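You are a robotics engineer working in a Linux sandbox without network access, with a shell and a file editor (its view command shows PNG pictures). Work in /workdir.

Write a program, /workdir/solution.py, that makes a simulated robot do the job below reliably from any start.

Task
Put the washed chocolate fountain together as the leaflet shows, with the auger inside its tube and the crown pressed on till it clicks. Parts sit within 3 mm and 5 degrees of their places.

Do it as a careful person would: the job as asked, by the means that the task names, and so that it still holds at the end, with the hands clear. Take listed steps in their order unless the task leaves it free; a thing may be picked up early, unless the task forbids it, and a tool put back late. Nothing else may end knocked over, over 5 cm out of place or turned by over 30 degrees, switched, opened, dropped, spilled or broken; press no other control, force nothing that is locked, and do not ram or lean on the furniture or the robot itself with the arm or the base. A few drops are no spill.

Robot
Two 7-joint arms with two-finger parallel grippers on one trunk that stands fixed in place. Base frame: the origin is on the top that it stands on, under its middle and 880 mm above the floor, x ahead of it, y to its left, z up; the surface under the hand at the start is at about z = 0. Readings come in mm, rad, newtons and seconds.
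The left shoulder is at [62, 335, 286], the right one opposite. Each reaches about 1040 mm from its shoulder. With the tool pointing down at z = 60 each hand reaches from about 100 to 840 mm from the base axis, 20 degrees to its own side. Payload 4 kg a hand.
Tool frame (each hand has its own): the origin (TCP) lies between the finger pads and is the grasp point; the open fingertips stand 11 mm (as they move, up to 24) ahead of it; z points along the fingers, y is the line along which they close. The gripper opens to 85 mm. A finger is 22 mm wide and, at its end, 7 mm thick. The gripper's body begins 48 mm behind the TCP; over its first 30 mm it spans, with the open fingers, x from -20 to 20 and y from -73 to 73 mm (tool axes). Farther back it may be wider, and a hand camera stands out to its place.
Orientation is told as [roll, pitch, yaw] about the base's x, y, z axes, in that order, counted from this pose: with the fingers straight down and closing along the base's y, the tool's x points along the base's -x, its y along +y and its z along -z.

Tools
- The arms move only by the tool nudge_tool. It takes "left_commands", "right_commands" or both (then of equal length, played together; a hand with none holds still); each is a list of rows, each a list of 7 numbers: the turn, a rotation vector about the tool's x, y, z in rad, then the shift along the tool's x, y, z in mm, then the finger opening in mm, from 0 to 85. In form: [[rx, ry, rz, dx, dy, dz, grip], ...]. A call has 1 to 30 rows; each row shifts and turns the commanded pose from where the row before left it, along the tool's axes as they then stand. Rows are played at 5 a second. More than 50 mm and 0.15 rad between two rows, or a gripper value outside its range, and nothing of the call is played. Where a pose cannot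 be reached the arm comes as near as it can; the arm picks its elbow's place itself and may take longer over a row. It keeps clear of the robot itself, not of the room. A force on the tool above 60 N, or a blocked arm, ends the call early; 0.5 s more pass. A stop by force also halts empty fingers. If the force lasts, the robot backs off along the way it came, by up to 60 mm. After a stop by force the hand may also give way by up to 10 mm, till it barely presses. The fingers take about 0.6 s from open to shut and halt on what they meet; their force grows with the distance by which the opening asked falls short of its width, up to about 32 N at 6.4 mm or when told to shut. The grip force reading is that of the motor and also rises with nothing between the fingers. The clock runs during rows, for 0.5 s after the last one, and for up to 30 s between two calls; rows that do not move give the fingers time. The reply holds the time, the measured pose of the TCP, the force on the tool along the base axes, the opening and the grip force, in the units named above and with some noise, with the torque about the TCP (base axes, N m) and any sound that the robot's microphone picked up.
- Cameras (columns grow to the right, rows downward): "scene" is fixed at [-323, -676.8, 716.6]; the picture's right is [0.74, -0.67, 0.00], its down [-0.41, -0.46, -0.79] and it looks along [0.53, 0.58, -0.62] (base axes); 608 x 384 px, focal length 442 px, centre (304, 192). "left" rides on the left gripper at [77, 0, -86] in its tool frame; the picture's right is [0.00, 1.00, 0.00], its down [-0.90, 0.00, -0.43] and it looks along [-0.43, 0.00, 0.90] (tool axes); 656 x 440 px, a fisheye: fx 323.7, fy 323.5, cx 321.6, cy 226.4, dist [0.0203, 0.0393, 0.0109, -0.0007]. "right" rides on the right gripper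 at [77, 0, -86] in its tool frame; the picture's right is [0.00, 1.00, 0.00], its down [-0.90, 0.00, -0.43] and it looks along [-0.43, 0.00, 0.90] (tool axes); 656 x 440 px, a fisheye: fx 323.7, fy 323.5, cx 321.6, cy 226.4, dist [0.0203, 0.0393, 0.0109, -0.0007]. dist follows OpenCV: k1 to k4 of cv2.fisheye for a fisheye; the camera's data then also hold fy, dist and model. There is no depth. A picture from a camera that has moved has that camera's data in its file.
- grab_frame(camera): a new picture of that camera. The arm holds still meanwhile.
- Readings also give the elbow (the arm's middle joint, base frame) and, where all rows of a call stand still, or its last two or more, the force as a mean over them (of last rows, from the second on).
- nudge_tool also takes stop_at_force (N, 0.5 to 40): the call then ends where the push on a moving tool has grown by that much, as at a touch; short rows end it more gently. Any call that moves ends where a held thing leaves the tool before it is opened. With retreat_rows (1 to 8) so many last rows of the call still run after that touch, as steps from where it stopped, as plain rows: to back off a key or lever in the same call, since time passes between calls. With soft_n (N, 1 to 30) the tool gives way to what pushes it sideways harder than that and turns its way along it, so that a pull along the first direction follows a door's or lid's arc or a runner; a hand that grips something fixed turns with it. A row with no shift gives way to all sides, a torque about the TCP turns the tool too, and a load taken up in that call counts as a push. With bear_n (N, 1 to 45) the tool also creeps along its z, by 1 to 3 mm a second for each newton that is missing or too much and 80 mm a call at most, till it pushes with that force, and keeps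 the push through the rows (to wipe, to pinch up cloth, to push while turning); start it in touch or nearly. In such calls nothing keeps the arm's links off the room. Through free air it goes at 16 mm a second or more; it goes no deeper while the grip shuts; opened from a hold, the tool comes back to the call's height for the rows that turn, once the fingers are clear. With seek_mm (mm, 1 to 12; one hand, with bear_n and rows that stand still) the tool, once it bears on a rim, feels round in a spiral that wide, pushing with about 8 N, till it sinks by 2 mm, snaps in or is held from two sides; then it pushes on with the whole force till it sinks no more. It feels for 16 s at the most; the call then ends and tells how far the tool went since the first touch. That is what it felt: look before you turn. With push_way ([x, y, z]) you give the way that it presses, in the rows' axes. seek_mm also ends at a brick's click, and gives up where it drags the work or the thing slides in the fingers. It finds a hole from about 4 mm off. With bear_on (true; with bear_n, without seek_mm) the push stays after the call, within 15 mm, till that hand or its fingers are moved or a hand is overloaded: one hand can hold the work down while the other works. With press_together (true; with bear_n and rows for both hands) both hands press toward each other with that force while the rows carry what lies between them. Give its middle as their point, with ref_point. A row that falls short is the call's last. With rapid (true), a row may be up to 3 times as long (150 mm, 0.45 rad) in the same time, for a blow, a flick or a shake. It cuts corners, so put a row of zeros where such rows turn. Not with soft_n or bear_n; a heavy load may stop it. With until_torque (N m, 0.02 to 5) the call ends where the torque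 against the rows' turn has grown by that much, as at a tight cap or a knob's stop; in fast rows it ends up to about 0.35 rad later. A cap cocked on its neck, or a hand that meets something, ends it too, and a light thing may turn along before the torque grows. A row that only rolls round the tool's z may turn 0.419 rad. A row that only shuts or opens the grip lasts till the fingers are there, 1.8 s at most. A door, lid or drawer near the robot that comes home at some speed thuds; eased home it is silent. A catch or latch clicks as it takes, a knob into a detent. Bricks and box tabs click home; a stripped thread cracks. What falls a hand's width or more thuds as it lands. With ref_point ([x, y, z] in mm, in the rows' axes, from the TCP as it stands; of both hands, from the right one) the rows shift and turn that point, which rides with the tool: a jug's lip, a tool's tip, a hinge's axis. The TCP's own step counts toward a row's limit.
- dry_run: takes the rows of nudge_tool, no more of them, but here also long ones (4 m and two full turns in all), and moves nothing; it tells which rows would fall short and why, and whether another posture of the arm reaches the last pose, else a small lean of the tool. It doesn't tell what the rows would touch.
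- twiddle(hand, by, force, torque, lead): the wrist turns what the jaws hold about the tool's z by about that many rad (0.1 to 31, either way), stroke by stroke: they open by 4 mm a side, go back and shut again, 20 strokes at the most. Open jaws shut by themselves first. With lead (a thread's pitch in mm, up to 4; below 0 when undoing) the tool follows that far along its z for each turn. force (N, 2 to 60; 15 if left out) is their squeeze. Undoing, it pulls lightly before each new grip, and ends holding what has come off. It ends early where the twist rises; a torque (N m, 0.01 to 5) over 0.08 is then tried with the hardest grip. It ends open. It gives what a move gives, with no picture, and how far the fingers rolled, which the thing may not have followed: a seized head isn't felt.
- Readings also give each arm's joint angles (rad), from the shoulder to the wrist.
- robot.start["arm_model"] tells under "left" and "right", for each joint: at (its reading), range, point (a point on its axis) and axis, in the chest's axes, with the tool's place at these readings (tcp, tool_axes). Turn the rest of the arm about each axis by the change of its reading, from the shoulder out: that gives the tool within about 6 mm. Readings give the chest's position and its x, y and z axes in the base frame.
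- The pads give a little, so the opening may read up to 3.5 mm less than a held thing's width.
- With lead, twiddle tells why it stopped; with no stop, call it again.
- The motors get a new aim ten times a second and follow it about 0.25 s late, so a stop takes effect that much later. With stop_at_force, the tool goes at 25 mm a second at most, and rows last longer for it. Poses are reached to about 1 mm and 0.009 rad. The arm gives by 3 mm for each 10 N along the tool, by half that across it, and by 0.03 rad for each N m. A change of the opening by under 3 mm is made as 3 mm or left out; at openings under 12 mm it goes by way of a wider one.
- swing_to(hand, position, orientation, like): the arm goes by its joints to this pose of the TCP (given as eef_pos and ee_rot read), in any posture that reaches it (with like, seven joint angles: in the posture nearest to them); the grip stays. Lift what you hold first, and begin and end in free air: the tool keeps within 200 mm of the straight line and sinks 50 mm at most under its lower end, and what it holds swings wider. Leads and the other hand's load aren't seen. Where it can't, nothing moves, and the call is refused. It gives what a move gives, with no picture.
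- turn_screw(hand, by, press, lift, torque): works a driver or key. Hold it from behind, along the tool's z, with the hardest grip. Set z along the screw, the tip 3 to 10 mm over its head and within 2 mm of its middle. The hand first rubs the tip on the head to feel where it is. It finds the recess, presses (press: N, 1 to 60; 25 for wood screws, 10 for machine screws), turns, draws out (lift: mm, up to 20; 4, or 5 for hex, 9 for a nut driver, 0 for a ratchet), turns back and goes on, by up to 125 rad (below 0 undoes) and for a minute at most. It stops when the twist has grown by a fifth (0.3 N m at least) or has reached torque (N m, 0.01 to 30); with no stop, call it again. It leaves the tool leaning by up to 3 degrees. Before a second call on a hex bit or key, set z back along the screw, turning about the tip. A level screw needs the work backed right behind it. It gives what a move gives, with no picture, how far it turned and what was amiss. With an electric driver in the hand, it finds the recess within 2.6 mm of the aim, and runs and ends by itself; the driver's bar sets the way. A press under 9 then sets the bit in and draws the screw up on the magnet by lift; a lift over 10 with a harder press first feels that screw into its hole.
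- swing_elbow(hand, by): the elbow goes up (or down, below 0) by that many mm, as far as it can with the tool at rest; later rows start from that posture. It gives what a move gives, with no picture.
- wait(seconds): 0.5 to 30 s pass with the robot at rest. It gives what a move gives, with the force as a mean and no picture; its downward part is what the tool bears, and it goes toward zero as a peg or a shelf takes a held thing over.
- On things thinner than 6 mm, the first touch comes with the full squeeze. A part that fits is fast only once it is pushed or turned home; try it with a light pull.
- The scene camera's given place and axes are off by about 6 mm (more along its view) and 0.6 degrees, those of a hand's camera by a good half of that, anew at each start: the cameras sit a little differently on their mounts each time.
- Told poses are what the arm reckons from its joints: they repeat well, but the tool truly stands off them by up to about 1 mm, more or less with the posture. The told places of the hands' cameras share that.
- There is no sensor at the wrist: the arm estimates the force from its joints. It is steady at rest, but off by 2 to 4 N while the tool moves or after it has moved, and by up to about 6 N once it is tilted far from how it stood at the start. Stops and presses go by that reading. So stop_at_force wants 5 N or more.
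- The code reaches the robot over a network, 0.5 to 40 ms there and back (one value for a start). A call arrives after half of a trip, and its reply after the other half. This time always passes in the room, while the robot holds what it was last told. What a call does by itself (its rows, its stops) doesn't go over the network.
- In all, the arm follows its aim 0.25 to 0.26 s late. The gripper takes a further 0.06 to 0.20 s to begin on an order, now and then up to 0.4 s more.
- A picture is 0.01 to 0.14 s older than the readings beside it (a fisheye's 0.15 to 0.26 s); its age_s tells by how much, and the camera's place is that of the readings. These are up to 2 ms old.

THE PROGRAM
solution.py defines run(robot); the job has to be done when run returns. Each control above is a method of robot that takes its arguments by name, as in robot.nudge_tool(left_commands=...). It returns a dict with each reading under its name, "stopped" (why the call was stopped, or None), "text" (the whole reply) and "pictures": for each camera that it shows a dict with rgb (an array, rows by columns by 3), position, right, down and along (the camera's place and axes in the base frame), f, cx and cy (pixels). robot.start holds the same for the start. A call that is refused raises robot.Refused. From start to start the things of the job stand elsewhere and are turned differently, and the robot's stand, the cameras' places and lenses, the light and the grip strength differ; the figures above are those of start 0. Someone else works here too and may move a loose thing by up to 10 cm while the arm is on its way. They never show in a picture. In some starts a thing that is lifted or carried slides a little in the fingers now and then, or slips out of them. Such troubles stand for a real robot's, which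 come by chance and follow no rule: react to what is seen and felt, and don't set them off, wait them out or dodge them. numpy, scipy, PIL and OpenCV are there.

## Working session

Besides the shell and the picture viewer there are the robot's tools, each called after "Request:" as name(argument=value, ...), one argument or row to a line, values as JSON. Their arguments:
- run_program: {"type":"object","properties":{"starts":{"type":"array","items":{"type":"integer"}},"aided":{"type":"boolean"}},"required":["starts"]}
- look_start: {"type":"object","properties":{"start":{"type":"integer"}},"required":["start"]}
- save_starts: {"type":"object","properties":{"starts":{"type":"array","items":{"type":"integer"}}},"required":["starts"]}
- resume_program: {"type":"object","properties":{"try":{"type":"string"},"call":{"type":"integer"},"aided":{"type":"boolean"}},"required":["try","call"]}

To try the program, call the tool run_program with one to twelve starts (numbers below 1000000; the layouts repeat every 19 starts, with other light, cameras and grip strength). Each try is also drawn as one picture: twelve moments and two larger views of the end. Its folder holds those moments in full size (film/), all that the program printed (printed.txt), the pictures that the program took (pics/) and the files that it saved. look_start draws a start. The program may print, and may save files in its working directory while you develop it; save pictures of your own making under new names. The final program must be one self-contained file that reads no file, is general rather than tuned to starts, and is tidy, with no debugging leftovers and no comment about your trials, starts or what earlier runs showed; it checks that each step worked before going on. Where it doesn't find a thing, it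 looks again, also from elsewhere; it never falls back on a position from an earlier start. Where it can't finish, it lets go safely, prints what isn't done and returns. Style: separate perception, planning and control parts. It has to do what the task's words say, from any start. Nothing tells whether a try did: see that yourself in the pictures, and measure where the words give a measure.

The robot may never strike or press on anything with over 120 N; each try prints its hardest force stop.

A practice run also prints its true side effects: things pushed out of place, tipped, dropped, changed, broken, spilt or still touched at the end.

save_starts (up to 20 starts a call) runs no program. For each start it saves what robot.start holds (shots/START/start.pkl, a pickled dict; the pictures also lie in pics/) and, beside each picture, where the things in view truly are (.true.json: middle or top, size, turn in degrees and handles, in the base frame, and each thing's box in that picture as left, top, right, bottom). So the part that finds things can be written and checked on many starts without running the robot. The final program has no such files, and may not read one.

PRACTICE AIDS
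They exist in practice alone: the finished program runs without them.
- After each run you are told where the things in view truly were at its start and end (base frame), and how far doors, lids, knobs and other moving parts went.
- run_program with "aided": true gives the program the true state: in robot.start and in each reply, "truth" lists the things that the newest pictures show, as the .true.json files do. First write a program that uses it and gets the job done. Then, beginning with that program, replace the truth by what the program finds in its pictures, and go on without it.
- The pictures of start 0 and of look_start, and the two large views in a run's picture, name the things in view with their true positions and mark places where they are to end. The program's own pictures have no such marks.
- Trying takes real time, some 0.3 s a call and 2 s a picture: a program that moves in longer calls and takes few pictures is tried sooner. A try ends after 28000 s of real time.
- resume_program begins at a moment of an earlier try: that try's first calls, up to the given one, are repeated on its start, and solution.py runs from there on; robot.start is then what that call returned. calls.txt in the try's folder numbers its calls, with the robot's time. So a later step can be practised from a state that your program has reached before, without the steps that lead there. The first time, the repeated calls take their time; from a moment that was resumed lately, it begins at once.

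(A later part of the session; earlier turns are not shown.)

```bash
cd /workdir; cat src/70_job.py
```

```text
SEARCH_STEPS = [np.zeros(3)] * 2 + [r * heading(2.4 * k) for k, r in enumerate(np.linspace(0.8, 2.6, 14))]


class Job:
    """Puts the fountain together, part by part."""

    MOST_STEPS = 30                                  # spent on one part before the job is given up

    def __init__(self, robot):
        self.scene = Scene()
        self.arms = Arms(robot, self.scene)
        self.scout = Scout(self.arms, self.scene)
        self.taken_from, self.failed_leans = {}, {shape: [] for shape in ORDER}
        self.dead_ends, self.presses = Counter(), 0
        self.crown_clicked = self.tube_has_lain = self.tube_upside_down = False

    def plan(self, body, sites):
        """The best hand to bring a part to one of the sites, and its ways."""
        plans = []
        for hand in sorted(self.arms.hands, key=lambda h: -h.sign * body.middle[1]):
            if not plans or plans[0][0] > 1.8:
                room = self.arms.cleared_room(hand, body.shape)
                ways = plan_pick(room, hand.q, body, sites, self.failed_leans[body.shape])
                if ways:
                    plans.append((ways[0][0] + 0.6 * (hand.sign * body.middle[1] < 0), hand, ways))
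        if not plans:
            self.scene.snags.clear()
            self.dead_ends[body.shape] += 1
            raise NoWay(f"neither hand can take the {body.shape.name}")
        return min(plans, key=lambda plan: plan[0])[1:]

    def pick(self, shape, sites):
        """Take a loose part so that it can be put on one of the sites, and lift it; gives hand and site."""
        try:
            hand, ways = self.plan(self.scene.loose[shape], sites)
            room = self.arms.use(hand, shape)
            hand.set_grip(shape.width + SPARE_OPENING)
            cost, _, grasp, site = ways[hand.travel(room, [way[1] for way in ways])]
            note('PICK', shape.name, hand.side, 'cost', cost, 'lean', grasp.lean, 'depth', grasp.depth, 'toward', grasp.toward, 'foot' * grasp.from_foot, 'low' * (grasp.run_up < 50), 'lay' * bool(site.lying))  #dbg
            self.failed_leans[shape].append(grasp.lean)
            self.grip(hand, grasp)
        except Trouble:
            self.scene.mislay(shape)
            raise
        body = self.scene.loose.pop(shape)
        held = body.in_tool(hand.tcp, hand.tool)
        hand.load = Body(shape, held.foot * [1, 0, 1], unit(held.axis * [1, 0, 1]))
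        self.taken_from.setdefault(shape, body.middle * [1, 1, 0])
        self.scene.snags.clear()
        self.failed_leans[shape].clear()
        del self.dead_ends[shape]
        shift = way_out(body, self.scene.bodies)
        if shift[:2].any():
            note('way out', shift)  #dbg
            hand.shift(shift)
        self.arms.lift(hand)
        return hand, site

    def grip(self, hand, grasp):
        """Close in on a loose part, looking at it twice on the way, and shut the fingers on it."""
        shape, shots = grasp.body.shape, []
        for back in grasp.stand_offs:
            hand.move(grasp.pose(back), length=30.0)
            shots.append(hand.shoot())
            grasp.body = self.scout.see_loose(grasp.body, shots)
        hand.move(grasp.pose(back - 3))
        tcp, tool = grasp.pose()
        if hand.feel(tcp - hand.tcp, 5.0) and norm(hand.tcp - tcp) > 5:
            self.scene.snags += [Body(SNAG, tip - 8 * UP) for tip in hand.fingertips]
            hand.move(grasp.pose(back))
            raise Trouble(f"the fingers met something on their way to the {shape.name}")
        note('at grip', (hand.tcp - tcp) @ tool)  #dbg
        if norm(hand.tcp - tcp) > 1.0:
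            hand.move((tcp, tool))
        hand.set_grip(0)
        note('gripped', hand.opening, hand.force, (hand.tcp - tcp) @ tool)  #dbg
        excess = hand.opening - shape.width
        if not -4 < excess < 2.2:
            hand.set_grip(shape.width + SPARE_OPENING)
            self.scene.snags += [Body(SNAG, tip - 8 * UP) for tip in hand.fingertips if excess > 0]
            hand.move(grasp.pose(back))
            raise Trouble(f"the fingers did not close on the {shape.name} alone")

    def carry(self, hand):
        """Bring a held part over the fountain, looking at the fountain on the way."""
        shape = hand.load.shape
        shot = self.scout.see_load(hand)
        room, site = self.arms.use(hand), self.scene.site(shape)
        goals = plan_approach(room, hand.q, shot, hand.load, site, self.scene.in_stack(shape.guide))
        hand.travel(room, goals)
        self.scout.see_stack([self.scout.see_load(hand)], shape.guide)
        hand.move(carrying_pose(hand.load, self.scene.site(shape).above(room), hand.tool), length=25.0)

    def lower(self, hand, site):
        """Lower a held part onto its site, feeling round for the way in where it catches."""
        shape, height = hand.load.shape, site.entry
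        hand.move(carrying_pose(hand.load, site.at(height + 14), hand.tool), length=25.0)
        for count, step in enumerate(SEARCH_STEPS):
            met = False
            if count % 4 == 0 or count == 1:
                self.scout.see_load(hand)
                met = hand.ease_down(*carrying_pose(hand.load, site.at(height + 3) + step, hand.tool))
            else:
                hand.shift(step - SEARCH_STEPS[count - 1])
            lowest = lowest_reach(hand.load, site)
            end = lowest - 4 * (lowest < site.foot[2] + 1)
            for level, length in ((max(height - 6, end), 2.0), (end + 12, 5.0), (end, 2.0)):
                left = hand.carried.foot[2] - level
                met = met or left > 1 and hand.feel(-left * UP, length)
            height = hand.carried.foot[2]
            note('LOWERED', shape.name, 'step', step, 'foot', hand.carried.foot - site.foot, 'lowest', lowest - site.foot[2])  #dbg
            if height < lowest + shape.slack + 0.4 * count or shape is CROWN and hand.heard_click:
                return
            if height > site.entry + 2:              # nothing stands that high: the part has slid down
                hand.load, height = hand.load.shifted((site.entry + 1 - height) * UP @ hand.tool), site.entry + 1
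            hand.shift(4 * UP)
        raise Trouble(f"the {shape.name} did not go onto its place")

    def let_go(self, hand):
        shape, hand.load = hand.load.shape, None
        hand.set_grip(shape.width + SPARE_OPENING)

    def spare_sites(self, body, lying=False):
        """Places on the counter for a part, best first: a long one is stood there, or else laid down."""
        shape = body.shape
        if not shape.long and shape in self.taken_from:
            return [Site(self.taken_from[shape], 22.0, [])]
        near_to = np.array([280.0, np.clip(body.middle[1], -280, 280), 0.0])
        if self.scene.in_stack(AUGER):
            near_to = (near_to + self.taken_from[BOWL]) / 2
        shots, sites = self.scout.view_counter(near_to, self.dead_ends[shape]), []
        for radius, count in ((shape.radius, 0 if lying else 4), (LYING.radius - 8, 3 * shape.long)):
            spots, flat = free_spots(shots, self.scene.bodies, radius, near_to)[:count], radius > shape.radius
            note('spots', radius, *spots)  #dbg
            sites += [Site(spot, 12.0, [], 0.4 * k + 3 * flat, flat) for k, spot in enumerate(spots)]
        if not sites:
            self.dead_ends[shape] += 1
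            raise NoWay(f"there is no place to put the {shape.name} down")
        return sites

    def set_down(self, hand, sites):
        """Put a held part on the first of these places on the counter that the hand can reach."""
        self.scout.see_load(hand)
        room = self.arms.use(hand)
        for site in [*sites, replace(sites[0], lying=True)]:
            goals, _ = plan_placing(room, hand.q, hand.load, site)
            if len(goals):
                break
        hand.travel(room, goals)
        self.scout.see_load(hand)
        held = site.standing(hand.load)
        hand.move(carrying_pose(held, site.at(site.entry + 18), hand.tool), length=25.0)
        if not hand.ease_down(*carrying_pose(held, site.at(site.entry), hand.tool)):
            hand.feel(-(site.entry + 8) * UP, 2.0)
        self.scene.loose[hand.load.shape] = levelled(hand.carried) or hand.carried
        note('SET DOWN', self.scene.loose[hand.load.shape])  #dbg
        self.let_go(hand)
        self.arms.lift(hand)

    def put_aside(self, shape, lying=False):
        hand, site = self.pick(shape, self.spare_sites(self.scene.loose[shape], lying))
        self.set_down(hand, [site])

    def take_apart(self):
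        """One step toward turning the tube over: take the top part off; in the end lay the tube down."""
        scene = self.scene
        body = scene.loose_on_fountain()
        if not body and scene.in_stack(TUBE):
            body = scene.stack.pop()
            scene.loose[body.shape] = body
        if body:
            self.put_aside(body.shape)
            return
        if scene.loose[TUBE].tilt < 1:
            self.put_aside(TUBE, lying=True)
        scene.loose[TUBE], self.tube_upside_down = scene.loose[TUBE].flipped(), False

    def fit_part(self, shape):
        """Fetch a part, put it on the fountain and see that it is home."""
        hand = next((hand for hand in self.arms.hands if hand.load), None)
        hand = hand or self.pick(shape, [self.scene.site(shape)])[0]
        self.carry(hand)
        site = self.scene.site(shape)
        hand.heard_click = False
        self.lower(hand, site)
        if shape is CROWN:
            hand.press(14.0)
            self.crown_clicked = hand.heard_click
        self.scene.mislay(shape, hand.carried)
        self.let_go(hand)
        self.arms.lift(hand, max(self.scene.floor(shape), site.entry, shape.seat + shape.height + 7))
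        if shape is AUGER:                           # it shows faintly from here; its touch has told
            self.scene.seat(shape)
        else:
            self.scout.see_on_site(shape, [hand.shoot()], CLEAR, caught_too=False)

    def press_crown(self):
        """Press the crown home with the corners of the fingertips on its rim."""
        site, opening = self.scene.site(CROWN), 2 * CROWN.radius - 10
        for hand, lean in itertools.product(sorted(self.arms.hands, key=lambda h: h.parked), LEANS[1:4]):
            axis = np.array([np.sin(lean), 0, -np.cos(lean)])
            under_tips = Body(CROWN, [-11, 0, fingertip(opening)] - CROWN.height * axis, axis)
            room = self.arms.use(hand)
            goals, _ = plan_placing(room.without(CROWN), hand.q, under_tips, site, 15 * axis)
            if len(goals):
                break
        hand.set_grip(opening)
        hand.travel(room, goals)
        self.scout.see_stack([hand.shoot()], CROWN)
        site = replace(site, foot=self.scene.in_stack(CROWN).foot)
        hand.heard_click = False
        if not hand.ease_down(*carrying_pose(under_tips, site.at(site.entry), hand.tool)):
            hand.feel(-(site.entry - CROWN.seat + 4) * UP, 2.0)
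        hand.press(36.0)
        self.crown_clicked, self.presses = hand.heard_click, self.presses + 1
        # The crown clicks onto one end of the tube alone, and a fallen tube may have been stood wrongly.
        self.tube_upside_down = self.tube_has_lain and self.presses == 2 and not self.crown_clicked
        hand.play(hand.rows([(hand.tcp + 8 * UP, hand.tool)], 2.0))
        self.arms.lift(hand, site.entry + CROWN.height + 7)

    def recover(self, keep=None):
        """After a trouble: see what the hands still hold, get clear, and set down all but `keep`."""
        for hand in self.arms.hands:
            if hand.load:
                with suppress(Trouble):
                    hand.set_grip(0)
                if hand.slipped:
                    self.scene.mislay(hand.load.shape, hand.carried)
                    self.let_go(hand)
            self.arms.lift(hand)
        for hand in self.arms.hands:
            if hand.load and hand.load.shape is not keep:
                self.set_down(hand, self.spare_sites(hand.carried))

    def step(self):
        """Do the next thing that is to be done."""
        scene = self.scene
        if scene.mislaid or not self.scout.surveyed:
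            self.scout.catch_up()
        elif self.tube_upside_down:
            self.take_apart()
        elif not scene.unfitted:
            self.press_crown()
        elif fallen := scene.fallen_on(scene.unfitted[0]):
            self.tube_has_lain |= fallen[0] is TUBE
            self.put_aside(fallen[0])
        else:
            self.fit_part(scene.unfitted[0])

    def work(self):
        """Do the job; after each trouble, get clear, look again and try anew."""
        steps, setbacks, troubled = Counter(), Counter(), False
        while self.scene.unfitted or not self.crown_clicked and self.presses < 4:
            shape = next(iter(self.scene.unfitted), None)
            steps[shape] += 1
            if steps[shape] > self.MOST_STEPS:
                return
            try:
                if troubled:
                    self.recover(keep=shape if setbacks[shape] % 2 and not self.tube_upside_down else None)
                troubled = False
                self.step()
            except TROUBLES as trouble:
                note('TROUBLE', trouble if isinstance(trouble, Trouble) else 'CRASH ' + traceback.format_exc()[-900:])  #dbg
                print("Trouble:", trouble)
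                setbacks[shape] += 1
                troubled = True

    def finish(self):
        """Leave the hands empty and clear of the fountain, and tell what is not done."""
        for step in (self.recover, self.put_down_anywhere, *(partial(self.arms.park, h) for h in self.arms.hands)):
            try:
                step()
            except TROUBLES as trouble:
                print("Trouble:", trouble)
        undone = [f"the {shape.name} is not fitted" for shape in self.scene.unfitted]
        undone += [] if self.crown_clicked else ["the crown has not clicked home"]
        print("Not done: " + "; ".join(undone) if undone else "The fountain is put together.")

    def put_down_anywhere(self):
        """Lower whatever is still held onto what lies under it, and let go."""
        for hand in self.arms.hands:
            if hand.load:
                hand.feel(-min(hand.carried.foot[2], hand.carried.top[2]) * UP, 5.0)
                self.let_go(hand)
                self.arms.lift(hand)


def run(robot):
    job = Job(robot)
    job.work()
    job.finish()
```

```bash
cd /workdir; cat src/00_head.py src/10_shapes.py src/11_kit.py src/50_scene.py src/62_arms.py
```

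```text
"""Put a chocolate fountain together with two arms.

The leaflet's order: bowl on the motor base, auger on the drive pin, tube over the auger, then
spacer collar, large, middle and small tier over the tube, and the crown pressed on its top.

Every part is a body of revolution.  Its pose is found by fitting its outline to the edges in the
hand cameras' pictures.  All lengths are in mm, angles in rad, places in the robot's base frame.
"""
import itertools
import time
from collections import Counter
from contextlib import suppress
from dataclasses import dataclass, field, replace
from functools import partial

import cv2
import numpy as np
from scipy.sparse.csgraph import dijkstra
from scipy.spatial.transform import Rotation

# ======================================================================================
# Geometry
# ======================================================================================

UP = np.array([0.0, 0.0, 1.0])
TOOL_DOWN = np.diag([-1.0, 1.0, -1.0])      # the tool's axes at roll = pitch = yaw = 0


def norm(v):
    return np.sqrt(np.einsum("...i,...i", v, v))


def unit(v):
    return v / np.maximum(norm(v), 1e-9)[..., None]


def angle_between(a, b):
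    return np.arccos(np.clip(np.sum(a * b, axis=-1), -1.0, 1.0))


def turn(vector):
    """Rotation matrices for rotation vectors of any batch shape."""
    vector = np.asarray(vector, float)
    return Rotation.from_rotvec(vector.reshape(-1, 3)).as_matrix().reshape(vector.shape + (3,))


def turn_vector(matrix):
    """Rotation vectors for rotation matrices of any batch shape."""
    return Rotation.from_matrix(matrix.reshape(-1, 3, 3)).as_rotvec().reshape(matrix.shape[:-1])


def transposed(matrix):
    return np.swapaxes(matrix, -1, -2)


def apply(matrix, vector):
    return (matrix @ vector[..., None])[..., 0]


def basis(axis):
    """A frame (columns) whose z is the given axis."""
    x, y, z = map(float, axis)
    sign = 1.0 if z >= 0 else -1.0
    a = -1 / (sign + z)
    return np.array([[1 + sign * x * x * a, x * y * a, x],
                     [sign * x * y * a, sign + y * y * a, y],
                     [-sign * x, -y, z]])


def shortest_turn(a, b):
    """The least rotation that takes direction a to direction b."""
    return turn(unit(np.cross(a, b)) * angle_between(a, b)[..., None])


def heading(azimuth):
    azimuth = np.asarray(azimuth, float)
    return np.stack([np.cos(azimuth), np.sin(azimuth), np.zeros_like(azimuth)], axis=-1)


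def tool_axes(toward, up, lean):
    """Tool frame that points against `up`, leant by `lean` to `toward`, the camera's side."""
    c, s = np.cos(lean)[..., None], np.sin(lean)[..., None]
    x, z = toward * c + up * s, toward * s - up * c
    return np.stack([x, np.cross(z, x), z], axis=-1)


def fingertip(opening):
    """How far the fingertips stand ahead of the TCP; the fingers swing on 57 mm links."""
    return np.sqrt(57.15 ** 2 - (np.asarray(opening) / 2 - 5.3) ** 2) - 33.0


# ======================================================================================
# The parts
# ======================================================================================

BLANK, UNSEEN, ROUND, SHARP = -1, 0, 1, 2    # how a corner of a section shows; BLANK: nor does the side after it


class Shape:
    """A body of revolution, given by its section: (radius, height, look), counter-clockwise."""

    CELL, BORDER = 0.25, 12.0

    def __init__(self, name, section, **traits):
        self.name, self.sketches = name, {}
        self.ends_alike, self.blind_leans, self.slides, self.slack = False, (), (0, 4, 8, 12), 3.0
        self.side_on = None
        self.__dict__.update(traits)
        table = np.array(section, float)
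        self.corners, self.looks = table[:, :2], table[:, 2].astype(int)
        self.sides = np.roll(self.corners, -1, axis=0) - self.corners
        self.normals = unit(self.sides[:, ::-1] * [1, -1])
        self.radius, self.height = self.corners.max(axis=0)
        self.long = self.height > 2 * self.radius
        size = np.ceil([(self.height + 2 * self.BORDER) / self.CELL,
                        (self.radius + self.BORDER) / self.CELL]).astype(int)
        solid = np.zeros(size, np.uint8)
        outline = np.round((self.corners + [0, self.BORDER]) / self.CELL).astype(np.int32)
        cv2.fillPoly(solid, [outline], 1)
        self.field = self.CELL * (cv2.distanceTransform(1 - solid, cv2.DIST_L2, 5)
                                  - cv2.distanceTransform(solid, cv2.DIST_L2, 5))

    def distance(self, r, z):
        """Signed distance from the body, at radius r and height z of its own frame."""
        inner_r = np.minimum(r, self.radius + self.BORDER - 1)
        inner_z = np.clip(z, 1 - self.BORDER, self.height + self.BORDER - 1)
        near = self.field[((inner_z + self.BORDER) / self.CELL + 0.5).astype(int),
                          (inner_r / self.CELL + 0.5).astype(int)]
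        beyond = np.hypot(np.maximum(r - self.radius, 0), np.maximum(np.maximum(-z, z - self.height), 0))
        return np.where((r == inner_r) & (z == inner_z), near,
                        np.maximum(beyond, np.hypot(near, np.hypot(r - inner_r, z - inner_z))))

    def hides(self, points, eye):
        """Whether the body lies between each point and the eye (all in its own frame)."""
        way = unit(eye - points)
        travelled = np.full(len(points), 0.8)
        hidden = np.zeros(len(points), bool)
        for _ in range(36):
            p = points + way * travelled[:, None]
            gap = self.distance(np.hypot(p[:, 0], p[:, 1]), p[:, 2])
            hidden |= gap < -0.55
            travelled += np.maximum(gap, 0.7 + 0.03 * travelled)
        return hidden

    def edges(self, eye, spacing):
        """Points and tangents of the edges that the eye sees."""
        eye_r, eye_azimuth = np.hypot(eye[0], eye[1]), np.arctan2(eye[1], eye[0])
        if self.side_on and abs(eye[2] - self.height / 2) < self.side_on.steepest * eye_r:
            return self.side_on.edges(eye, spacing)
        points, tangents = [], []
        for i in np.flatnonzero(self.looks > UNSEEN):
            r, z = self.corners[i]
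            azimuth = np.linspace(0, 2 * np.pi, int(np.clip(6.3 * r / spacing, 12, 110)), endpoint=False)
            out = eye_r * np.cos(azimuth - eye_azimuth) - r
            before, after = (n[0] * out + n[1] * (eye[2] - z) > 0 for n in self.normals[[i - 1, i]])
            azimuth = azimuth[before | after if self.looks[i] == SHARP else before != after]
            points.append(r * heading(azimuth) + z * UP)
            tangents.append(heading(azimuth + np.pi / 2))
        for i in np.flatnonzero((self.normals[:, 0] > 0.5) & (norm(self.sides) > 5) & (self.looks != BLANK)):
            (r, z), (n_r, n_z) = self.corners[i], self.normals[i]
            cosine = (r - n_z * (eye[2] - z) / n_r) / max(eye_r, 1e-6)
            if abs(cosine) >= 1:
                continue
            seen_length = norm(self.sides[i]) * eye_r / norm(eye - z * UP)
            count = max(1, int(seen_length / spacing))
            line = self.corners[i] + ((np.arange(count) + 0.5) / count)[:, None] * self.sides[i]
            for out in heading(eye_azimuth + np.arccos(cosine) * np.array([1, -1])):
                points.append(line[:, :1] * out + line[:, 1:] * UP)
                tangents.append(np.tile(unit(self.sides[i, 0] * out + self.sides[i, 1] * UP), (count, 1)))
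        points, tangents = np.concatenate(points), np.concatenate(tangents)
        seen = ~self.hides(points, eye)
        return points[seen], tangents[seen]

    def sketch(self, eye):
        """Some 40 edge points and tangents for about this eye, kept for use in a search."""
        offset = eye - self.height / 2 * UP
        key = round(float(angle_between(unit(offset), UP)) / 0.1), round(4 * np.log(norm(offset)))
        if key not in self.sketches:
            like = np.exp(key[1] / 4) * np.array([np.sin(0.1 * key[0]), 0, np.cos(0.1 * key[0])])
            points, tangents = self.edges(like + self.height / 2 * UP, 2.0)
            self.sketches[key] = np.array([points, tangents])[:, np.linspace(0, len(points) - 1, 44).astype(int)]
        c, s = unit(eye[:2] + 1e-6)
        return self.sketches[key] @ np.array([[c, s, 0], [-s, c, 0], [0, 0, 1]])


@dataclass
class Body:
    """A part at a pose: the middle of its foot and its axis."""
    shape: Shape
    foot: np.ndarray
    axis: np.ndarray = field(default_factory=UP.copy)
    score: float = 0.0

    def at(self, height):
        return self.foot + self.axis * height

    @property
    def middle(self):
        return self.at(self.shape.height / 2)

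    @property
    def top(self):
        return self.at(self.shape.height)

    @property
    def tilt(self):
        return float(angle_between(self.axis, UP))

    def local(self, points):
        return (points - self.foot) @ basis(self.axis)

    def distance(self, points):
        offset = points - self.foot
        z = offset @ self.axis
        return self.shape.distance(np.sqrt(np.maximum(np.sum(offset * offset, axis=-1) - z * z, 0)), z)

    def moved(self, rotation, shift):
        return replace(self, foot=rotation @ self.foot + shift, axis=rotation @ self.axis)

    def shifted(self, shift):
        return replace(self, foot=self.foot + shift)

    def flipped(self):
        return replace(self, foot=self.top, axis=-self.axis)

    def in_tool(self, tcp, tool):
        return self.moved(tool.T, -tcp @ tool)



def tier(name, seat, dome):
    """A tier: a dome, given from its rim inward, under the hub that it is gripped by."""
    hub = [(21.2, 18.5, SHARP), (21, 29.8, SHARP), (17.3, 29.5, SHARP)]
    return Shape(name, [(17.3, 0, UNSEEN), *dome, *hub], seat=seat, guide=TUBE, entry=201, width=42,
                 depths=(9.5,), lean=0.6)


# What shows of the long parts from the side, up to a line of sight of this steepness.
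AUGER_ENDS = Shape("auger's ends", [(0, 0, UNSEEN), (11.7, 0, SHARP), (11.7, 22, SHARP), (4.3, 22, BLANK),
                                    (4.3, 123, UNSEEN), (7.1, 123, SHARP), (7.1, 135, SHARP), (0, 135, UNSEEN)],
                   steepest=1.1)
TUBE_OUTSIDE = Shape("tube's outside", [(0, 0, UNSEEN), (16.3, 0, SHARP), (16.3, 142, SHARP), (0, 142, UNSEEN)],
                     steepest=0.55)
AUGER_PITCH = 15.0

# seat: height of the part's foot in the fountain.  guide: the part whose axis it is lined up with.
# entry: height at which it meets the fountain.  width, depths: across what, and how far down from
# its top, the fingers take it.  lean: the best angle between the hand and its axis; blind_leans:
# those at which the camera cannot see how it is held.  slides: how far down in the fingers a picture
# is searched for it.  slack: how far above its seat it may seem to stop and yet be home.
BASE = Shape("motor base", [(0, 0, UNSEEN), (70, 0, UNSEEN), (70, 1.5, ROUND), (64.2, 49, ROUND), (62.4, 52, ROUND),
                            (58.8, 55, ROUND), (8.8, 55, SHARP), (8.8, 59.3, SHARP), (3.9, 60, UNSEEN),
                            (3.9, 79, SHARP), (0, 80, UNSEEN)], seat=0)
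BOWL = Shape("bowl", [(9, 0, UNSEEN), (52, 0, UNSEEN), (78.5, 18, UNSEEN), (83.8, 31, UNSEEN), (82, 32.3, SHARP),
                      (76.3, 20.2, SHARP), (51.2, 4, SHARP), (21.1, 4, SHARP), (21.1, 23.4, SHARP),
                      (17.3, 23.4, SHARP), (17.3, 4, UNSEEN), (9, 4, SHARP)],
             seat=55, guide=BASE, entry=80, width=42, depths=(25,), lean=0.2)
AUGER = Shape("auger", [(0, 0, UNSEEN), (11.7, 0, SHARP), (11.7, 20, UNSEEN), (11.9, 22, UNSEEN), (11.9, 114, ROUND),
                        (7.1, 117, UNSEEN), (7.1, 135, SHARP), (0, 135, UNSEEN)],
              seat=60, guide=BOWL, entry=80, width=23, depths=(38, 64), lean=0.1, blind_leans=(0.4, 0.6),
              slides=(0,), slack=9.0, side_on=AUGER_ENDS)
TUBE = Shape("tube", [(13.2, 0, SHARP), (16.3, 0, SHARP), (16.3, 142, SHARP), (13.2, 142, SHARP)],
             seat=59, guide=BOWL, entry=195, width=32, depths=(36, 64), lean=0.3, ends_alike=True,
             side_on=TUBE_OUTSIDE)
COLLAR = Shape("spacer collar", [(17.2, 0.5, SHARP), (21.2, 0, SHARP), (21, 19.6, SHARP), (17.5, 19.6, SHARP)],
               seat=79, guide=TUBE, entry=201, width=42, depths=(11,), lean=0.95, ends_alike=True)
LARGE = tier("large tier", 99, [(60, 0, UNSEEN), (60, 1, SHARP), (55.6, 8.8, SHARP), (40, 17, ROUND)])
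MIDDLE = tier("middle tier", 129, [(48, 0, UNSEEN), (47.9, 1, SHARP), (45, 8.5, SHARP), (35.7, 16, ROUND)])
SMALL = tier("small tier", 159, [(35.6, 0, UNSEEN), (35.5, 1, SHARP), (34.3, 8, ROUND), (29.4, 16, SHARP)])
CROWN = Shape("crown", [(17, 0, UNSEEN), (21.1, 0, SHARP), (20.5, 12, UNSEEN), (25, 20, UNSEEN), (25, 22.4, SHARP),
                        (23, 22.7, SHARP), (13, 13.2, SHARP), (13, 10, UNSEEN), (17, 10, UNSEEN)],
              seat=191, guide=TUBE, entry=201, width=50, depths=(16,), lean=0.2, slack=5.0)
BEAKER = Shape("beaker", [(0, 0, UNSEEN), (39, 0, SHARP), (45, 110, SHARP), (43, 110, UNSEEN), (37, 3, UNSEEN),
                          (0, 3, UNSEEN)])
LYING = Shape("lying part", [(0, 0, UNSEEN), (73, 0, UNSEEN), (73, 33, UNSEEN), (0, 33, UNSEEN)], width=32)
SNAG = Shape("something", [(0, 0, UNSEEN), (5, 0, UNSEEN), (5, 10, UNSEEN), (0, 10, UNSEEN)])
ORDER = (BOWL, AUGER, TUBE, COLLAR, LARGE, MIDDLE, SMALL, CROWN)


class Scene:
    """What is known of the counter: the fountain so far, the loose parts and what else stands near."""

    def __init__(self):
        self.stack, self.loose, self.crockery, self.snags = [], {}, [], []
        self.mislaid = dict.fromkeys(ORDER)          # parts to look for, each as last seen, or None

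    @property
    def bodies(self):
        return [*self.stack, *self.loose.values(), *self.crockery, *self.snags]

    @property
    def unfitted(self):
        return [shape for shape in ORDER if not self.in_stack(shape)]

    def others(self, shape):
        return [body for body in self.bodies if body.shape is not shape]

    def in_stack(self, shape):
        return next((body for body in self.stack if body.shape is shape), None)

    def mislay(self, shape, last_seen=None):
        self.mislaid[shape] = self.loose.pop(shape, last_seen)

    def lay(self, body):
        """Note where a loose part is."""
        before = self.mislaid.pop(body.shape, None) or self.loose.get(body.shape)
        self.loose[body.shape] = right_way_up(body, before) if before else body

    def seat(self, shape):
        """Note that a part is home in the fountain."""
        self.mislaid.pop(shape, None)
        self.stack.append(Body(shape, self.site(shape).foot))

    def floor(self, but=None):
        """How high the hands keep on their ways: over all that is loose, but for this part."""
        tall = [body.shape for body in self.loose.values() if body.top[2] > Room.ABOVE_LOW - 20]
        tall += [shape for shape in self.mislaid if shape.long]
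        return Room.ABOVE_ALL if set(tall) - {but} else Room.ABOVE_LOW

    def site(self, shape):
        """The place of a part in the fountain."""
        middle = self.in_stack(shape.guide).top
        return Site(np.array([middle[0], middle[1], shape.seat]), shape.entry, list(self.stack))

    def loose_on_fountain(self):
        return next((body for body in self.loose.values() if norm((body.middle - self.stack[0].foot)[:2]) < 30), None)

    def fallen_on(self, shape):
        """The loose parts that lie against this one, or it itself if it lies."""
        body = self.loose.get(shape)
        return body and [other.shape for other in self.loose.values() if other.tilt > 1 and body.distance(
            other.at(np.linspace(0, other.shape.height, 20)[:, None])).min() < other.shape.radius + 4]


class Arms:
    """Both arms: one works while the other waits at its own end of the counter."""

    def __init__(self, robot, scene):
        self.scene = scene
        self.hands = [Hand(robot, "left"), Hand(robot, "right")]

    def other(self, hand):
        return self.hands[hand is self.hands[0]]

    def room(self, hand, shape=None):
        """The room of a hand that is to deal with this part."""
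        other = self.other(hand)
        wide_load = hand.load and hand.load.shape is BOWL    # it starts clear of the tall parts, and leaves them
        floor = Room.ABOVE_LOW if wide_load else self.scene.floor(shape)
        return Room(hand.chain, self.scene.bodies, other.outline(other.q), floor)

    def cleared_room(self, hand, shape):
        """The same, as it will be once the other arm is parked."""
        room, other = self.room(hand, shape), self.other(hand)
        if not other.parked:
            for q in plan_parking(self.room(other), other.q, other.balls)[:1]:
                room.other_arm = other.outline(q)
        return room

    def draw_back(self):
        """Bring the hands out from under the shelf."""
        for hand in self.hands:
            if hand.tcp[0] > 270:
                hand.move((np.r_[270, hand.tcp[1:]], hand.tool))

    def lift(self, hand, floor=None):
        """Go straight up to where a hand and its load are free to travel, or as far as the shelf allows."""
        room = self.room(hand)
        room = replace(room, floor=floor or room.floor)
        height = room.lift_height(hand.tcp)
        tcp, tool = raised(hand.tcp, hand.tool, hand.balls, height)
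        (leg,), _ = rehearse(hand.chain, hand.q[None], [(tcp[None], tool[None])])
        headroom = room.headroom(np.vstack([hand.q, leg[:, 0]]), hand.balls)
        free_share = np.cumprod(headroom[1:] > min(2, headroom[0] - 1)).mean()
        hand.rise(height - (1 - free_share) * (tcp[2] - hand.tcp[2]))

    def park(self, hand):
        if not hand.parked:
            room = self.room(hand)
            hand.travel(room, plan_parking(room, hand.q, hand.balls))
            hand.parked = True

    def use(self, hand, shape=None):
        """Clear the way for a hand; gives its room."""
        self.park(self.other(hand))
        return self.room(hand, shape)

    def look(self, target, distance, azimuth=None, slant=0.1, hand=None):
        """A shot of the target by this hand, or else by the nearer empty one; None if out of reach."""
        hand = hand or min(self.hands, key=lambda h: (bool(h.load), -h.sign * target[1]))
        room = replace(self.use(hand), floor=Room.ABOVE_ALL)
        try:
            self.lift(hand, room.floor)
            hand.travel(room, plan_view(room, hand.q, hand.balls, np.asarray(target, float), distance, azimuth, slant))
        except NoWay:
            return None
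        return hand.shoot()

    def looks(self, target, distance, azimuths, slant=0.1, hand=None):
        return list(filter(None, (self.look(target, distance, azimuth, slant, hand) for azimuth in azimuths)))
```

```bash
cd /workdir; cat src/64_scout.py src/60_hand.py
```

```text
class Scout:
    """Moves the cameras about to find things, and keeps the scene up to date."""

    FAR, CLOSE = 400.0, 290.0

    def __init__(self, arms, scene):
        self.arms, self.scene = arms, scene
        self.surveyed = False
        self.turns = itertools.cycle((0.0, 0.9, -0.9, 1.6, -0.5))    # each new search looks from elsewhere

    def sweep(self, hand, turned=0.0):
        """Shots that cover a hand's half of the counter."""
        shots = [self.arms.look((300, y * hand.sign, 0), self.FAR, (azimuth + turned) * hand.sign, hand=hand)
                 for y, azimuth in ((520, 0.4), (340, 0.0), (130, -0.3))]
        return list(filter(None, shots))

    def view_counter(self, point, further):
        """Shots of the counter about a point, and so many more from ever farther along it."""
        offsets = (0, -150, 150, -300, 300)[:1 + 2 * further]
        return [shot for y in sorted({np.clip(point[1] + offset, -400, 400) for offset in offsets})
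                for shot in self.arms.looks(np.array([270.0, y, 0.0]), self.FAR, (None,))]

    def calibrate(self, hand, base, shots):
        """Look at the motor base from two sides, and learn from it how the hand's camera sits."""
        shots += self.arms.looks(base.middle, self.CLOSE, hand.sign * np.array([-1.7, 0.4]), hand=hand)
        return fit([base], [resting_prior(base)], shots, (7, 6, 5) + COARSE, calibrate=True)[0]

    def find_base(self):
        """Sweep the counter with both hands and find the motor base; gives the shots."""
        shots = []
        for turned, (first, second) in ((0.0, self.arms.hands), (0.9, self.arms.hands[::-1])):
            shots += self.sweep(first, turned)
            for guess in guesses([Body(BASE, np.zeros(3))], [Overhead(shot) for shot in shots], COUNTER, 2):
                base = self.calibrate(first, guess, shots)
                note('base', guess.score, base)  #dbg
                if base.score > LIKELY:
                    shots += self.sweep(second, turned)
                    self.scene.stack = [self.calibrate(second, base, shots)]
                    return shots
                for hand in self.arms.hands:
                    hand.mount.error = np.zeros(6)
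        raise Trouble("the motor base was not found")

    def survey(self):
        """Find everything, and learn how the cameras sit."""
        shots = self.find_base()
        overheads = [Overhead(shot) for shot in shots]
        for shape in (BOWL, LARGE, MIDDLE, SMALL, CROWN, COLLAR):
            self.choose(shape, find(shape, shots, overheads, self.scene.bodies))
        bodies = self.scene.bodies
        priors = [resting_prior(body) if levelled(body) else near(body, 10, 4, 0.15) for body in bodies]
        base, *loose = fit(bodies, priors, shots, (2.5, 2) + FINE, calibrate=True)
        self.scene.stack, self.scene.loose = [base], {body.shape: body for body in loose}
        note('calibrated', base, *loose, *[hand.mount.error * [1, 1, 1, 57, 57, 57] for hand in self.arms.hands])  #dbg
        overheads = [Overhead(shot) for shot in shots]
        self.scene.crockery = find_beaker(shots, overheads, self.scene.bodies)
        note('beaker', *self.scene.crockery)  #dbg
        area = COUNTER
        for body in find(AUGER, shots, overheads, self.scene.bodies)[:1]:
            area = around(body.middle, 243) if body.score > LIKELY else area
        for shape in (TUBE, AUGER):                  # they were stood to dry side by side
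            self.choose(shape, find(shape, shots, overheads, self.scene.bodies, area))

    def inspect(self, body):
        """Close shots of what may be this part.  If it lies, it shows best from its ends; the auger from its sides."""
        if body.tilt < 1:
            return self.arms.looks(body.middle, self.CLOSE, (-0.8, 0.8), 0.3)
        along = np.arctan2(body.axis[1], body.axis[0])
        if body.shape is AUGER:
            return self.arms.looks(body.middle, self.CLOSE, along + np.array([0.5, -0.5]) * np.pi, 0.25)
        return self.arms.looks(body.middle, self.CLOSE, along + np.array([0, np.pi]), 0.6)

    def choose(self, shape, candidates, fallen=False):
        """Take one of these for the part, after a closer look if in doubt; gives whether it did."""
        note('candidates', *candidates[:3])  #dbg
        rivals = [body for body in candidates[:3] if body.score > max(0.18, 0.65 * candidates[0].score)]
        doubtful = rivals[1:] or fallen or any(body.tilt > 1 for body in rivals)
        if rivals and rivals[0].score > (SURE if doubtful else CLEAR - 0.02) and (shape.long or rivals[0].tilt < 1):
            self.scene.lay(rivals[0])
            return True
        found = []
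        for body in rivals:
            if all(other.score < SURE - 0.05 and norm(other.middle - body.middle) > 40 for other in found):
                shots = self.inspect(body)
                found += find(shape, shots, [Overhead(shot) for shot in shots], self.scene.others(shape),
                              around(body.middle, 80), body, fallen)[:1]
                note('  closer', *found)  #dbg
        found = [body for body in found if body.score > (LIKELY if shape.long else CLEAR)]
        if found:
            self.scene.lay(max(found, key=lambda b: b.score))
        return bool(found)

    def catch_up(self):
        """Find whatever is not yet known, or is no longer where it was seen."""
        scene = self.scene
        if not scene.stack:
            self.arms.draw_back()
            self.survey()
        if BASE in scene.mislaid:
            self.search_fountain()
            del scene.mislaid[BASE]
        for shape, last_seen in list(scene.mislaid.items()):
            self.search(shape, last_seen)
        if not self.surveyed:
            scene.loose[TUBE], self.surveyed = right_way_up(scene.loose[TUBE], scene.loose[AUGER]), True
            note('way up', scene.loose[TUBE], scene.loose[TUBE].axis)  #dbg

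    def search(self, shape, last_seen):
        """Find a part anew: first near where it was last seen, then all over the counter."""
        note('SEARCH', shape.name, last_seen)  #dbg

        def among(shots, area, fallen=False):
            overheads, others = [Overhead(shot) for shot in shots], self.scene.others(shape)
            return self.choose(shape, find(shape, shots, overheads, others, area, None, fallen), fallen)

        turned = next(self.turns)
        if last_seen:
            spot, site_shots = last_seen.middle * [1, 1, 0], []
            if shape is self.scene.unfitted[0] and norm(spot - self.scene.stack[0].foot) < 60:
                seated = self.scene.site(shape).at(shape.seat + shape.height / 2)
                site_shots = self.arms.looks(seated, self.CLOSE, turned + np.array([-0.8, 0.8]), 0.5)
                if self.see_on_site(shape, site_shots, CLEAR):
                    return
            if among(self.arms.looks(spot, self.FAR, turned + np.array([-1.2, 1.2]), 0.25), around(spot, 200), True):
                return
            if site_shots and self.see_on_site(shape, site_shots, LIKELY - 0.04 * shape.long):
                return
        side = last_seen.middle[1] if last_seen else 0
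        for hand in sorted(self.arms.hands, key=lambda h: -h.sign * side):
            if among(self.sweep(hand, turned), COUNTER):
                return
        raise Trouble(f"the {shape.name} was not found")

    def search_fountain(self):
        """Find the fountain anew, near where it stood."""
        stack = self.scene.stack
        marker = stack[:2][-1]
        shots = self.arms.looks(marker.middle, self.FAR, (-0.7, 0.7))
        rough = guesses([Body(marker.shape, marker.foot * UP)], [Overhead(shot) for shot in shots],
                        around(marker.foot, 160), 3)
        shifts = [(body.foot - marker.foot) * [1, 1, 0] for body in rough]
        rest = [body for body in stack if body is not marker]
        found = [fit([body], [resting_prior(body)], shots, COARSE, [other.shifted(shift) for other in rest])[0]
                 for body, shift in zip(rough, shifts)]
        note('fountain', *found)  #dbg
        best = max(found, key=lambda b: b.score, default=None)
        if not best or best.score < LIKELY:
            raise Trouble("the fountain was not found")
        stack[:] = [body.shifted((best.foot - marker.foot) * [1, 1, 0]) for body in stack]

    def see_loose(self, body, shots):
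        """Learn from the shots, the newest last, just where a loose part is; gives its pose."""
        others = self.scene.others(body.shape)
        seen = refine(body, shots, others)
        note('seen', seen, seen.middle - body.middle)  #dbg
        if seen.score < 0.28 or norm(seen.middle - body.middle) > 12 or not still_there(seen, shots[-1], others):
            raise Trouble(f"the {body.shape.name} is not where it was")
        self.scene.lay(seen)
        return seen

    def see_load(self, hand):
        """Take a shot and learn from it how the hand holds its part; gives the shot."""
        shot, carried = hand.shoot(), hand.carried
        seen = find_held(carried, shot)
        note('load', seen, 'change', (seen.foot - carried.foot) @ hand.tool, np.degrees((seen.axis - carried.axis) @ hand.tool))  #dbg
        if seen.score > 0.25:
            overturned = seen.shape is COLLAR and seen.axis @ hand.tool[:, 2] > 0.3
            hand.load = (seen.flipped() if overturned else seen).in_tool(hand.tcp, hand.tool)
        shot.carried = [hand.carried]
        return shot

    def see_stack(self, shots, guide):
        """Learn from shots just where the fountain and its guiding part stand."""
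        stack = self.scene.stack
        marker = stack[:2][-1]
        seen, = fit([marker], [near(marker, 10, 0.7, 0.003)], shots, (6, 5) + COARSE, self.scene.others(marker.shape))
        note('marker', seen, seen.foot - marker.foot)  #dbg
        if seen.score < 0.25:
            self.scene.mislay(BASE)
            raise Trouble("the fountain is not where it was")
        stack[:] = [body.shifted((seen.foot - marker.foot) * [1, 1, 0]) for body in stack]
        index = [body.shape for body in stack].index(guide)
        seen, = fit([stack[index]], [near(stack[index], 2, 0.7, 0.008)], shots, COARSE[2:], self.scene.others(guide))
        note('guide', seen, seen.top - stack[index].top)  #dbg
        if seen.score > 0.25:
            stack[index] = Body(guide, np.r_[seen.top[:2], guide.seat])

    def see_on_site(self, shape, shots, least, caught_too=True):
        """Learn from shots whether a part is on its seat, or caught above it; gives whether it is."""
        site = self.scene.site(shape)
        seen = find_on_site(shape, site, shots)
        note('ON SITE', seen, seen.foot - site.foot, site.holds(seen))  #dbg
        if seen.score > least and site.holds(seen):
            self.scene.seat(shape)
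        elif seen.score > CLEAR and caught_too:
            self.scene.lay(seen)
        else:
            return False
        return True

# ======================================================================================
# Control
# ======================================================================================

class Trouble(Exception):
    """A step did not go as planned; the job looks again and tries it anew."""


class NoWay(Trouble):
    """An arm cannot get to where it was to go."""


TROUBLES = (Trouble, ValueError, LookupError)    # the last two: pictures or plans that gave nothing to work on


class Hand:
    """One arm with its gripper and camera."""

    def __init__(self, robot, side):
        self.robot, self.side = robot, side
        start = robot.start
        self.chain = Chain(start["arm_model"][side], np.array(start["chest position"]),
                           np.array(start["chest axes"]))
        self.sign = np.sign(self.chain.shoulder[1])
        self.mount = Mount()
        self.load = None                             # the part that it holds, in the tool frame
        self.parked = False
        self.heard_click = False
        self._read(start)
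        self.grip = float(np.clip(self.opening, 0, 85))

    def _read(self, reply):
        self.reply = reply
        sounds = " ".join(line for line in reply["text"].splitlines() if line.startswith("heard"))
        self.heard_click |= "snap" in sounds or "click" in sounds
        if self.side + "_eef_pos" in reply:
            self.tcp = np.array(reply[self.side + "_eef_pos"], float)
            self.tool = Rotation.from_euler("xyz", reply[self.side + "_ee_rot"]).as_matrix() @ TOOL_DOWN
            self.q = np.array(reply[self.side + "_joint angles"], float)
            self.force = np.array(reply[self.side + "_contact_force"], float)  #dbg
            self.opening = float(reply[self.side + "_opening"])

    def _call(self, control, **arguments):
        """Call one of the robot's controls; gives why it was stopped, or None."""
        try:
            self._read(getattr(self.robot, control)(**arguments))
        except self.robot.Refused as refusal:
            raise NoWay(f"the {self.side} arm refused a move: {refusal}") from None
        if self.slipped:
            raise Trouble(f"the {self.load.shape.name} slipped out of the {self.side} hand")
        return self.reply.get("stopped")

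    @property
    def slipped(self):
        return bool(self.load) and abs(self.opening - self.load.shape.width) > 9

    @property
    def carried(self):
        return self.load.moved(self.tool, self.tcp)

    @property
    def balls(self):
        return np.vstack([hand_balls(self.opening), *([load_balls(self.load)] if self.load else [])])

    @property
    def fingertips(self):
        half = self.opening / 2 + 4
        return self.tcp + np.array([[0, y, fingertip(self.opening) - 3] for y in (-half, half)]) @ self.tool.T

    def outline(self, q):
        """Balls that cover the whole arm in a posture."""
        tcp, tool, points, _ = self.chain.forward(q)
        on_tool = placed_balls(self.balls, tcp, tool)
        return np.vstack([on_tool[on_tool[:, 3] > 10], arm_balls(points)])

    def rows(self, poses, length=40.0, angle=0.145):
        rows, now = [], (self.tcp, self.tool)
        for pose in poses:
            for step in steps_between(now, pose, length, angle):
                twist, shift = turn_vector(now[1].T @ step[1]), now[1].T @ (step[0] - now[0])
                rows.append([*map(float, twist), *map(float, shift), self.grip])
                now = step
        return rows

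    def play(self, rows, **options):
        """Play rows; gives why they were stopped, or None."""
        for first in range(0, len(rows), 30):
            stopped = self._call("nudge_tool", **{self.side + "_commands": rows[first:first + 30]}, **options)
            if stopped:
                return stopped
        return None

    def move(self, *poses, length=40.0):
        """Straight moves through free air."""
        stopped = self.play(self.rows(poses, length))
        if stopped:
            raise Trouble(f"the {self.side} hand was stopped: {stopped}")
        if norm(self.tcp - poses[-1][0]) > 12:
            raise NoWay(f"the {self.side} hand fell short of its aim")

    def shift(self, by):
        self.move((self.tcp + by, self.tool), length=25.0)

    def touch(self, pose, length):
        """Go toward a pose in rows of this length till the tool meets something; gives whether it did."""
        stopped = self.play(self.rows([pose], length), stop_at_force=6.0)
        if stopped and "changed by as much" not in stopped:
            raise Trouble(f"the {self.side} hand was stopped: {stopped}")
        return bool(stopped)

    def feel(self, shift, length):
        start = self.tcp  #dbg
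        met = self.touch((self.tcp + shift, self.tool), length)
        note('feel', shift, '->', self.tcp - start, 'F', self.force, met)  #dbg
        return met

    def ease_down(self, tcp, tool):
        """Come down on a pose in short steps, averaging out how far the arm strays from its aim."""
        met = self.touch((tcp + 6 * UP, tool), 4.0)
        for step, height in enumerate((6, 4, 2), start=2):
            miss, twist = tcp + height * UP - self.tcp, turn_vector(tool @ self.tool.T)
            met = met or self.touch((self.tcp + miss / step - 2 * UP, turn(twist / step) @ self.tool), 4.0)
        note('ease', self.tcp - tcp, np.degrees(turn_vector(self.tool @ tool.T)), met)  #dbg
        return met

    def press(self, force):
        """Push straight down with this force for a moment, then ease off."""
        self.play([[0.0] * 6 + [self.grip]] * 7, bear_n=force, push_way=(-UP @ self.tool).tolist())
        note('pressed', force, self.force, self.heard_click)  #dbg

    def rise(self, height):
        """Go straight up till the hand and its load are above this height."""
        tcp, tool = raised(self.tcp, self.tool, self.balls, height)
        if tcp[2] > self.tcp[2] + 1:
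            self.move((self.tcp + UP * min(24, tcp[2] - self.tcp[2]) / 2, tool), (tcp, tool), length=24.0)

        self.grip = float(opening)
        self.play([[0.0] * 6 + [self.grip]] * 2)

    def swing(self, goal):
        """Go by the joints to a posture, in short swings that keep to the straight joint move."""
        start = self.q
        count = int(np.ceil((np.abs(goal - start) / [1.5, 0.8, 1.5, 0.8, 1.5, 1.0, 3.0]).max()))
        for q in np.linspace(start, goal, count + 1)[1:]:
            tcp, tool = self.chain.forward(q)[:2]
            angles = Rotation.from_matrix(tool @ TOOL_DOWN).as_euler("xyz")
            stopped = self._call("swing_to", hand=self.side, position=tcp.tolist(), orientation=angles.tolist(),
                                 like=q.tolist())
            if stopped:
                raise Trouble(f"the {self.side} arm was stopped: {stopped}")

    def travel(self, room, goals):
        """Go through free air to the first of these postures that a way leads to; gives its index."""
        self.parked, tried = False, []
        for index, goal in enumerate(goals):
            if len(tried) >= 6 or any(np.abs(goal - other)[:6].max() < 0.4 for other in tried):
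                continue
            tried.append(goal)
            room_used = room.down_to(np.array([self.q, goal]), self.balls)
            try:
                for via in room_used.route(self.q, goal, self.balls) or ():
                    poses = room_used.glide(self.q, via, self.balls)
                    if poses:
                        self.move(*poses, length=48.0)
                    if np.abs(self.q - via).max() > 0.6 or not poses:
                        self.swing(via)
                    if np.array_equal(via, goal):
                        return index
            except NoWay:
                continue
        raise NoWay(f"the {self.side} arm found no way to its aim")

    def shoot(self):
        """A picture from the hand's camera, once the arm has come to rest."""
        time.sleep(0.35)
        self._call("grab_frame", camera=self.side)
        return Shot(self.reply["pictures"][self.side], self.mount, self.tcp, self.tool, self.opening)
```

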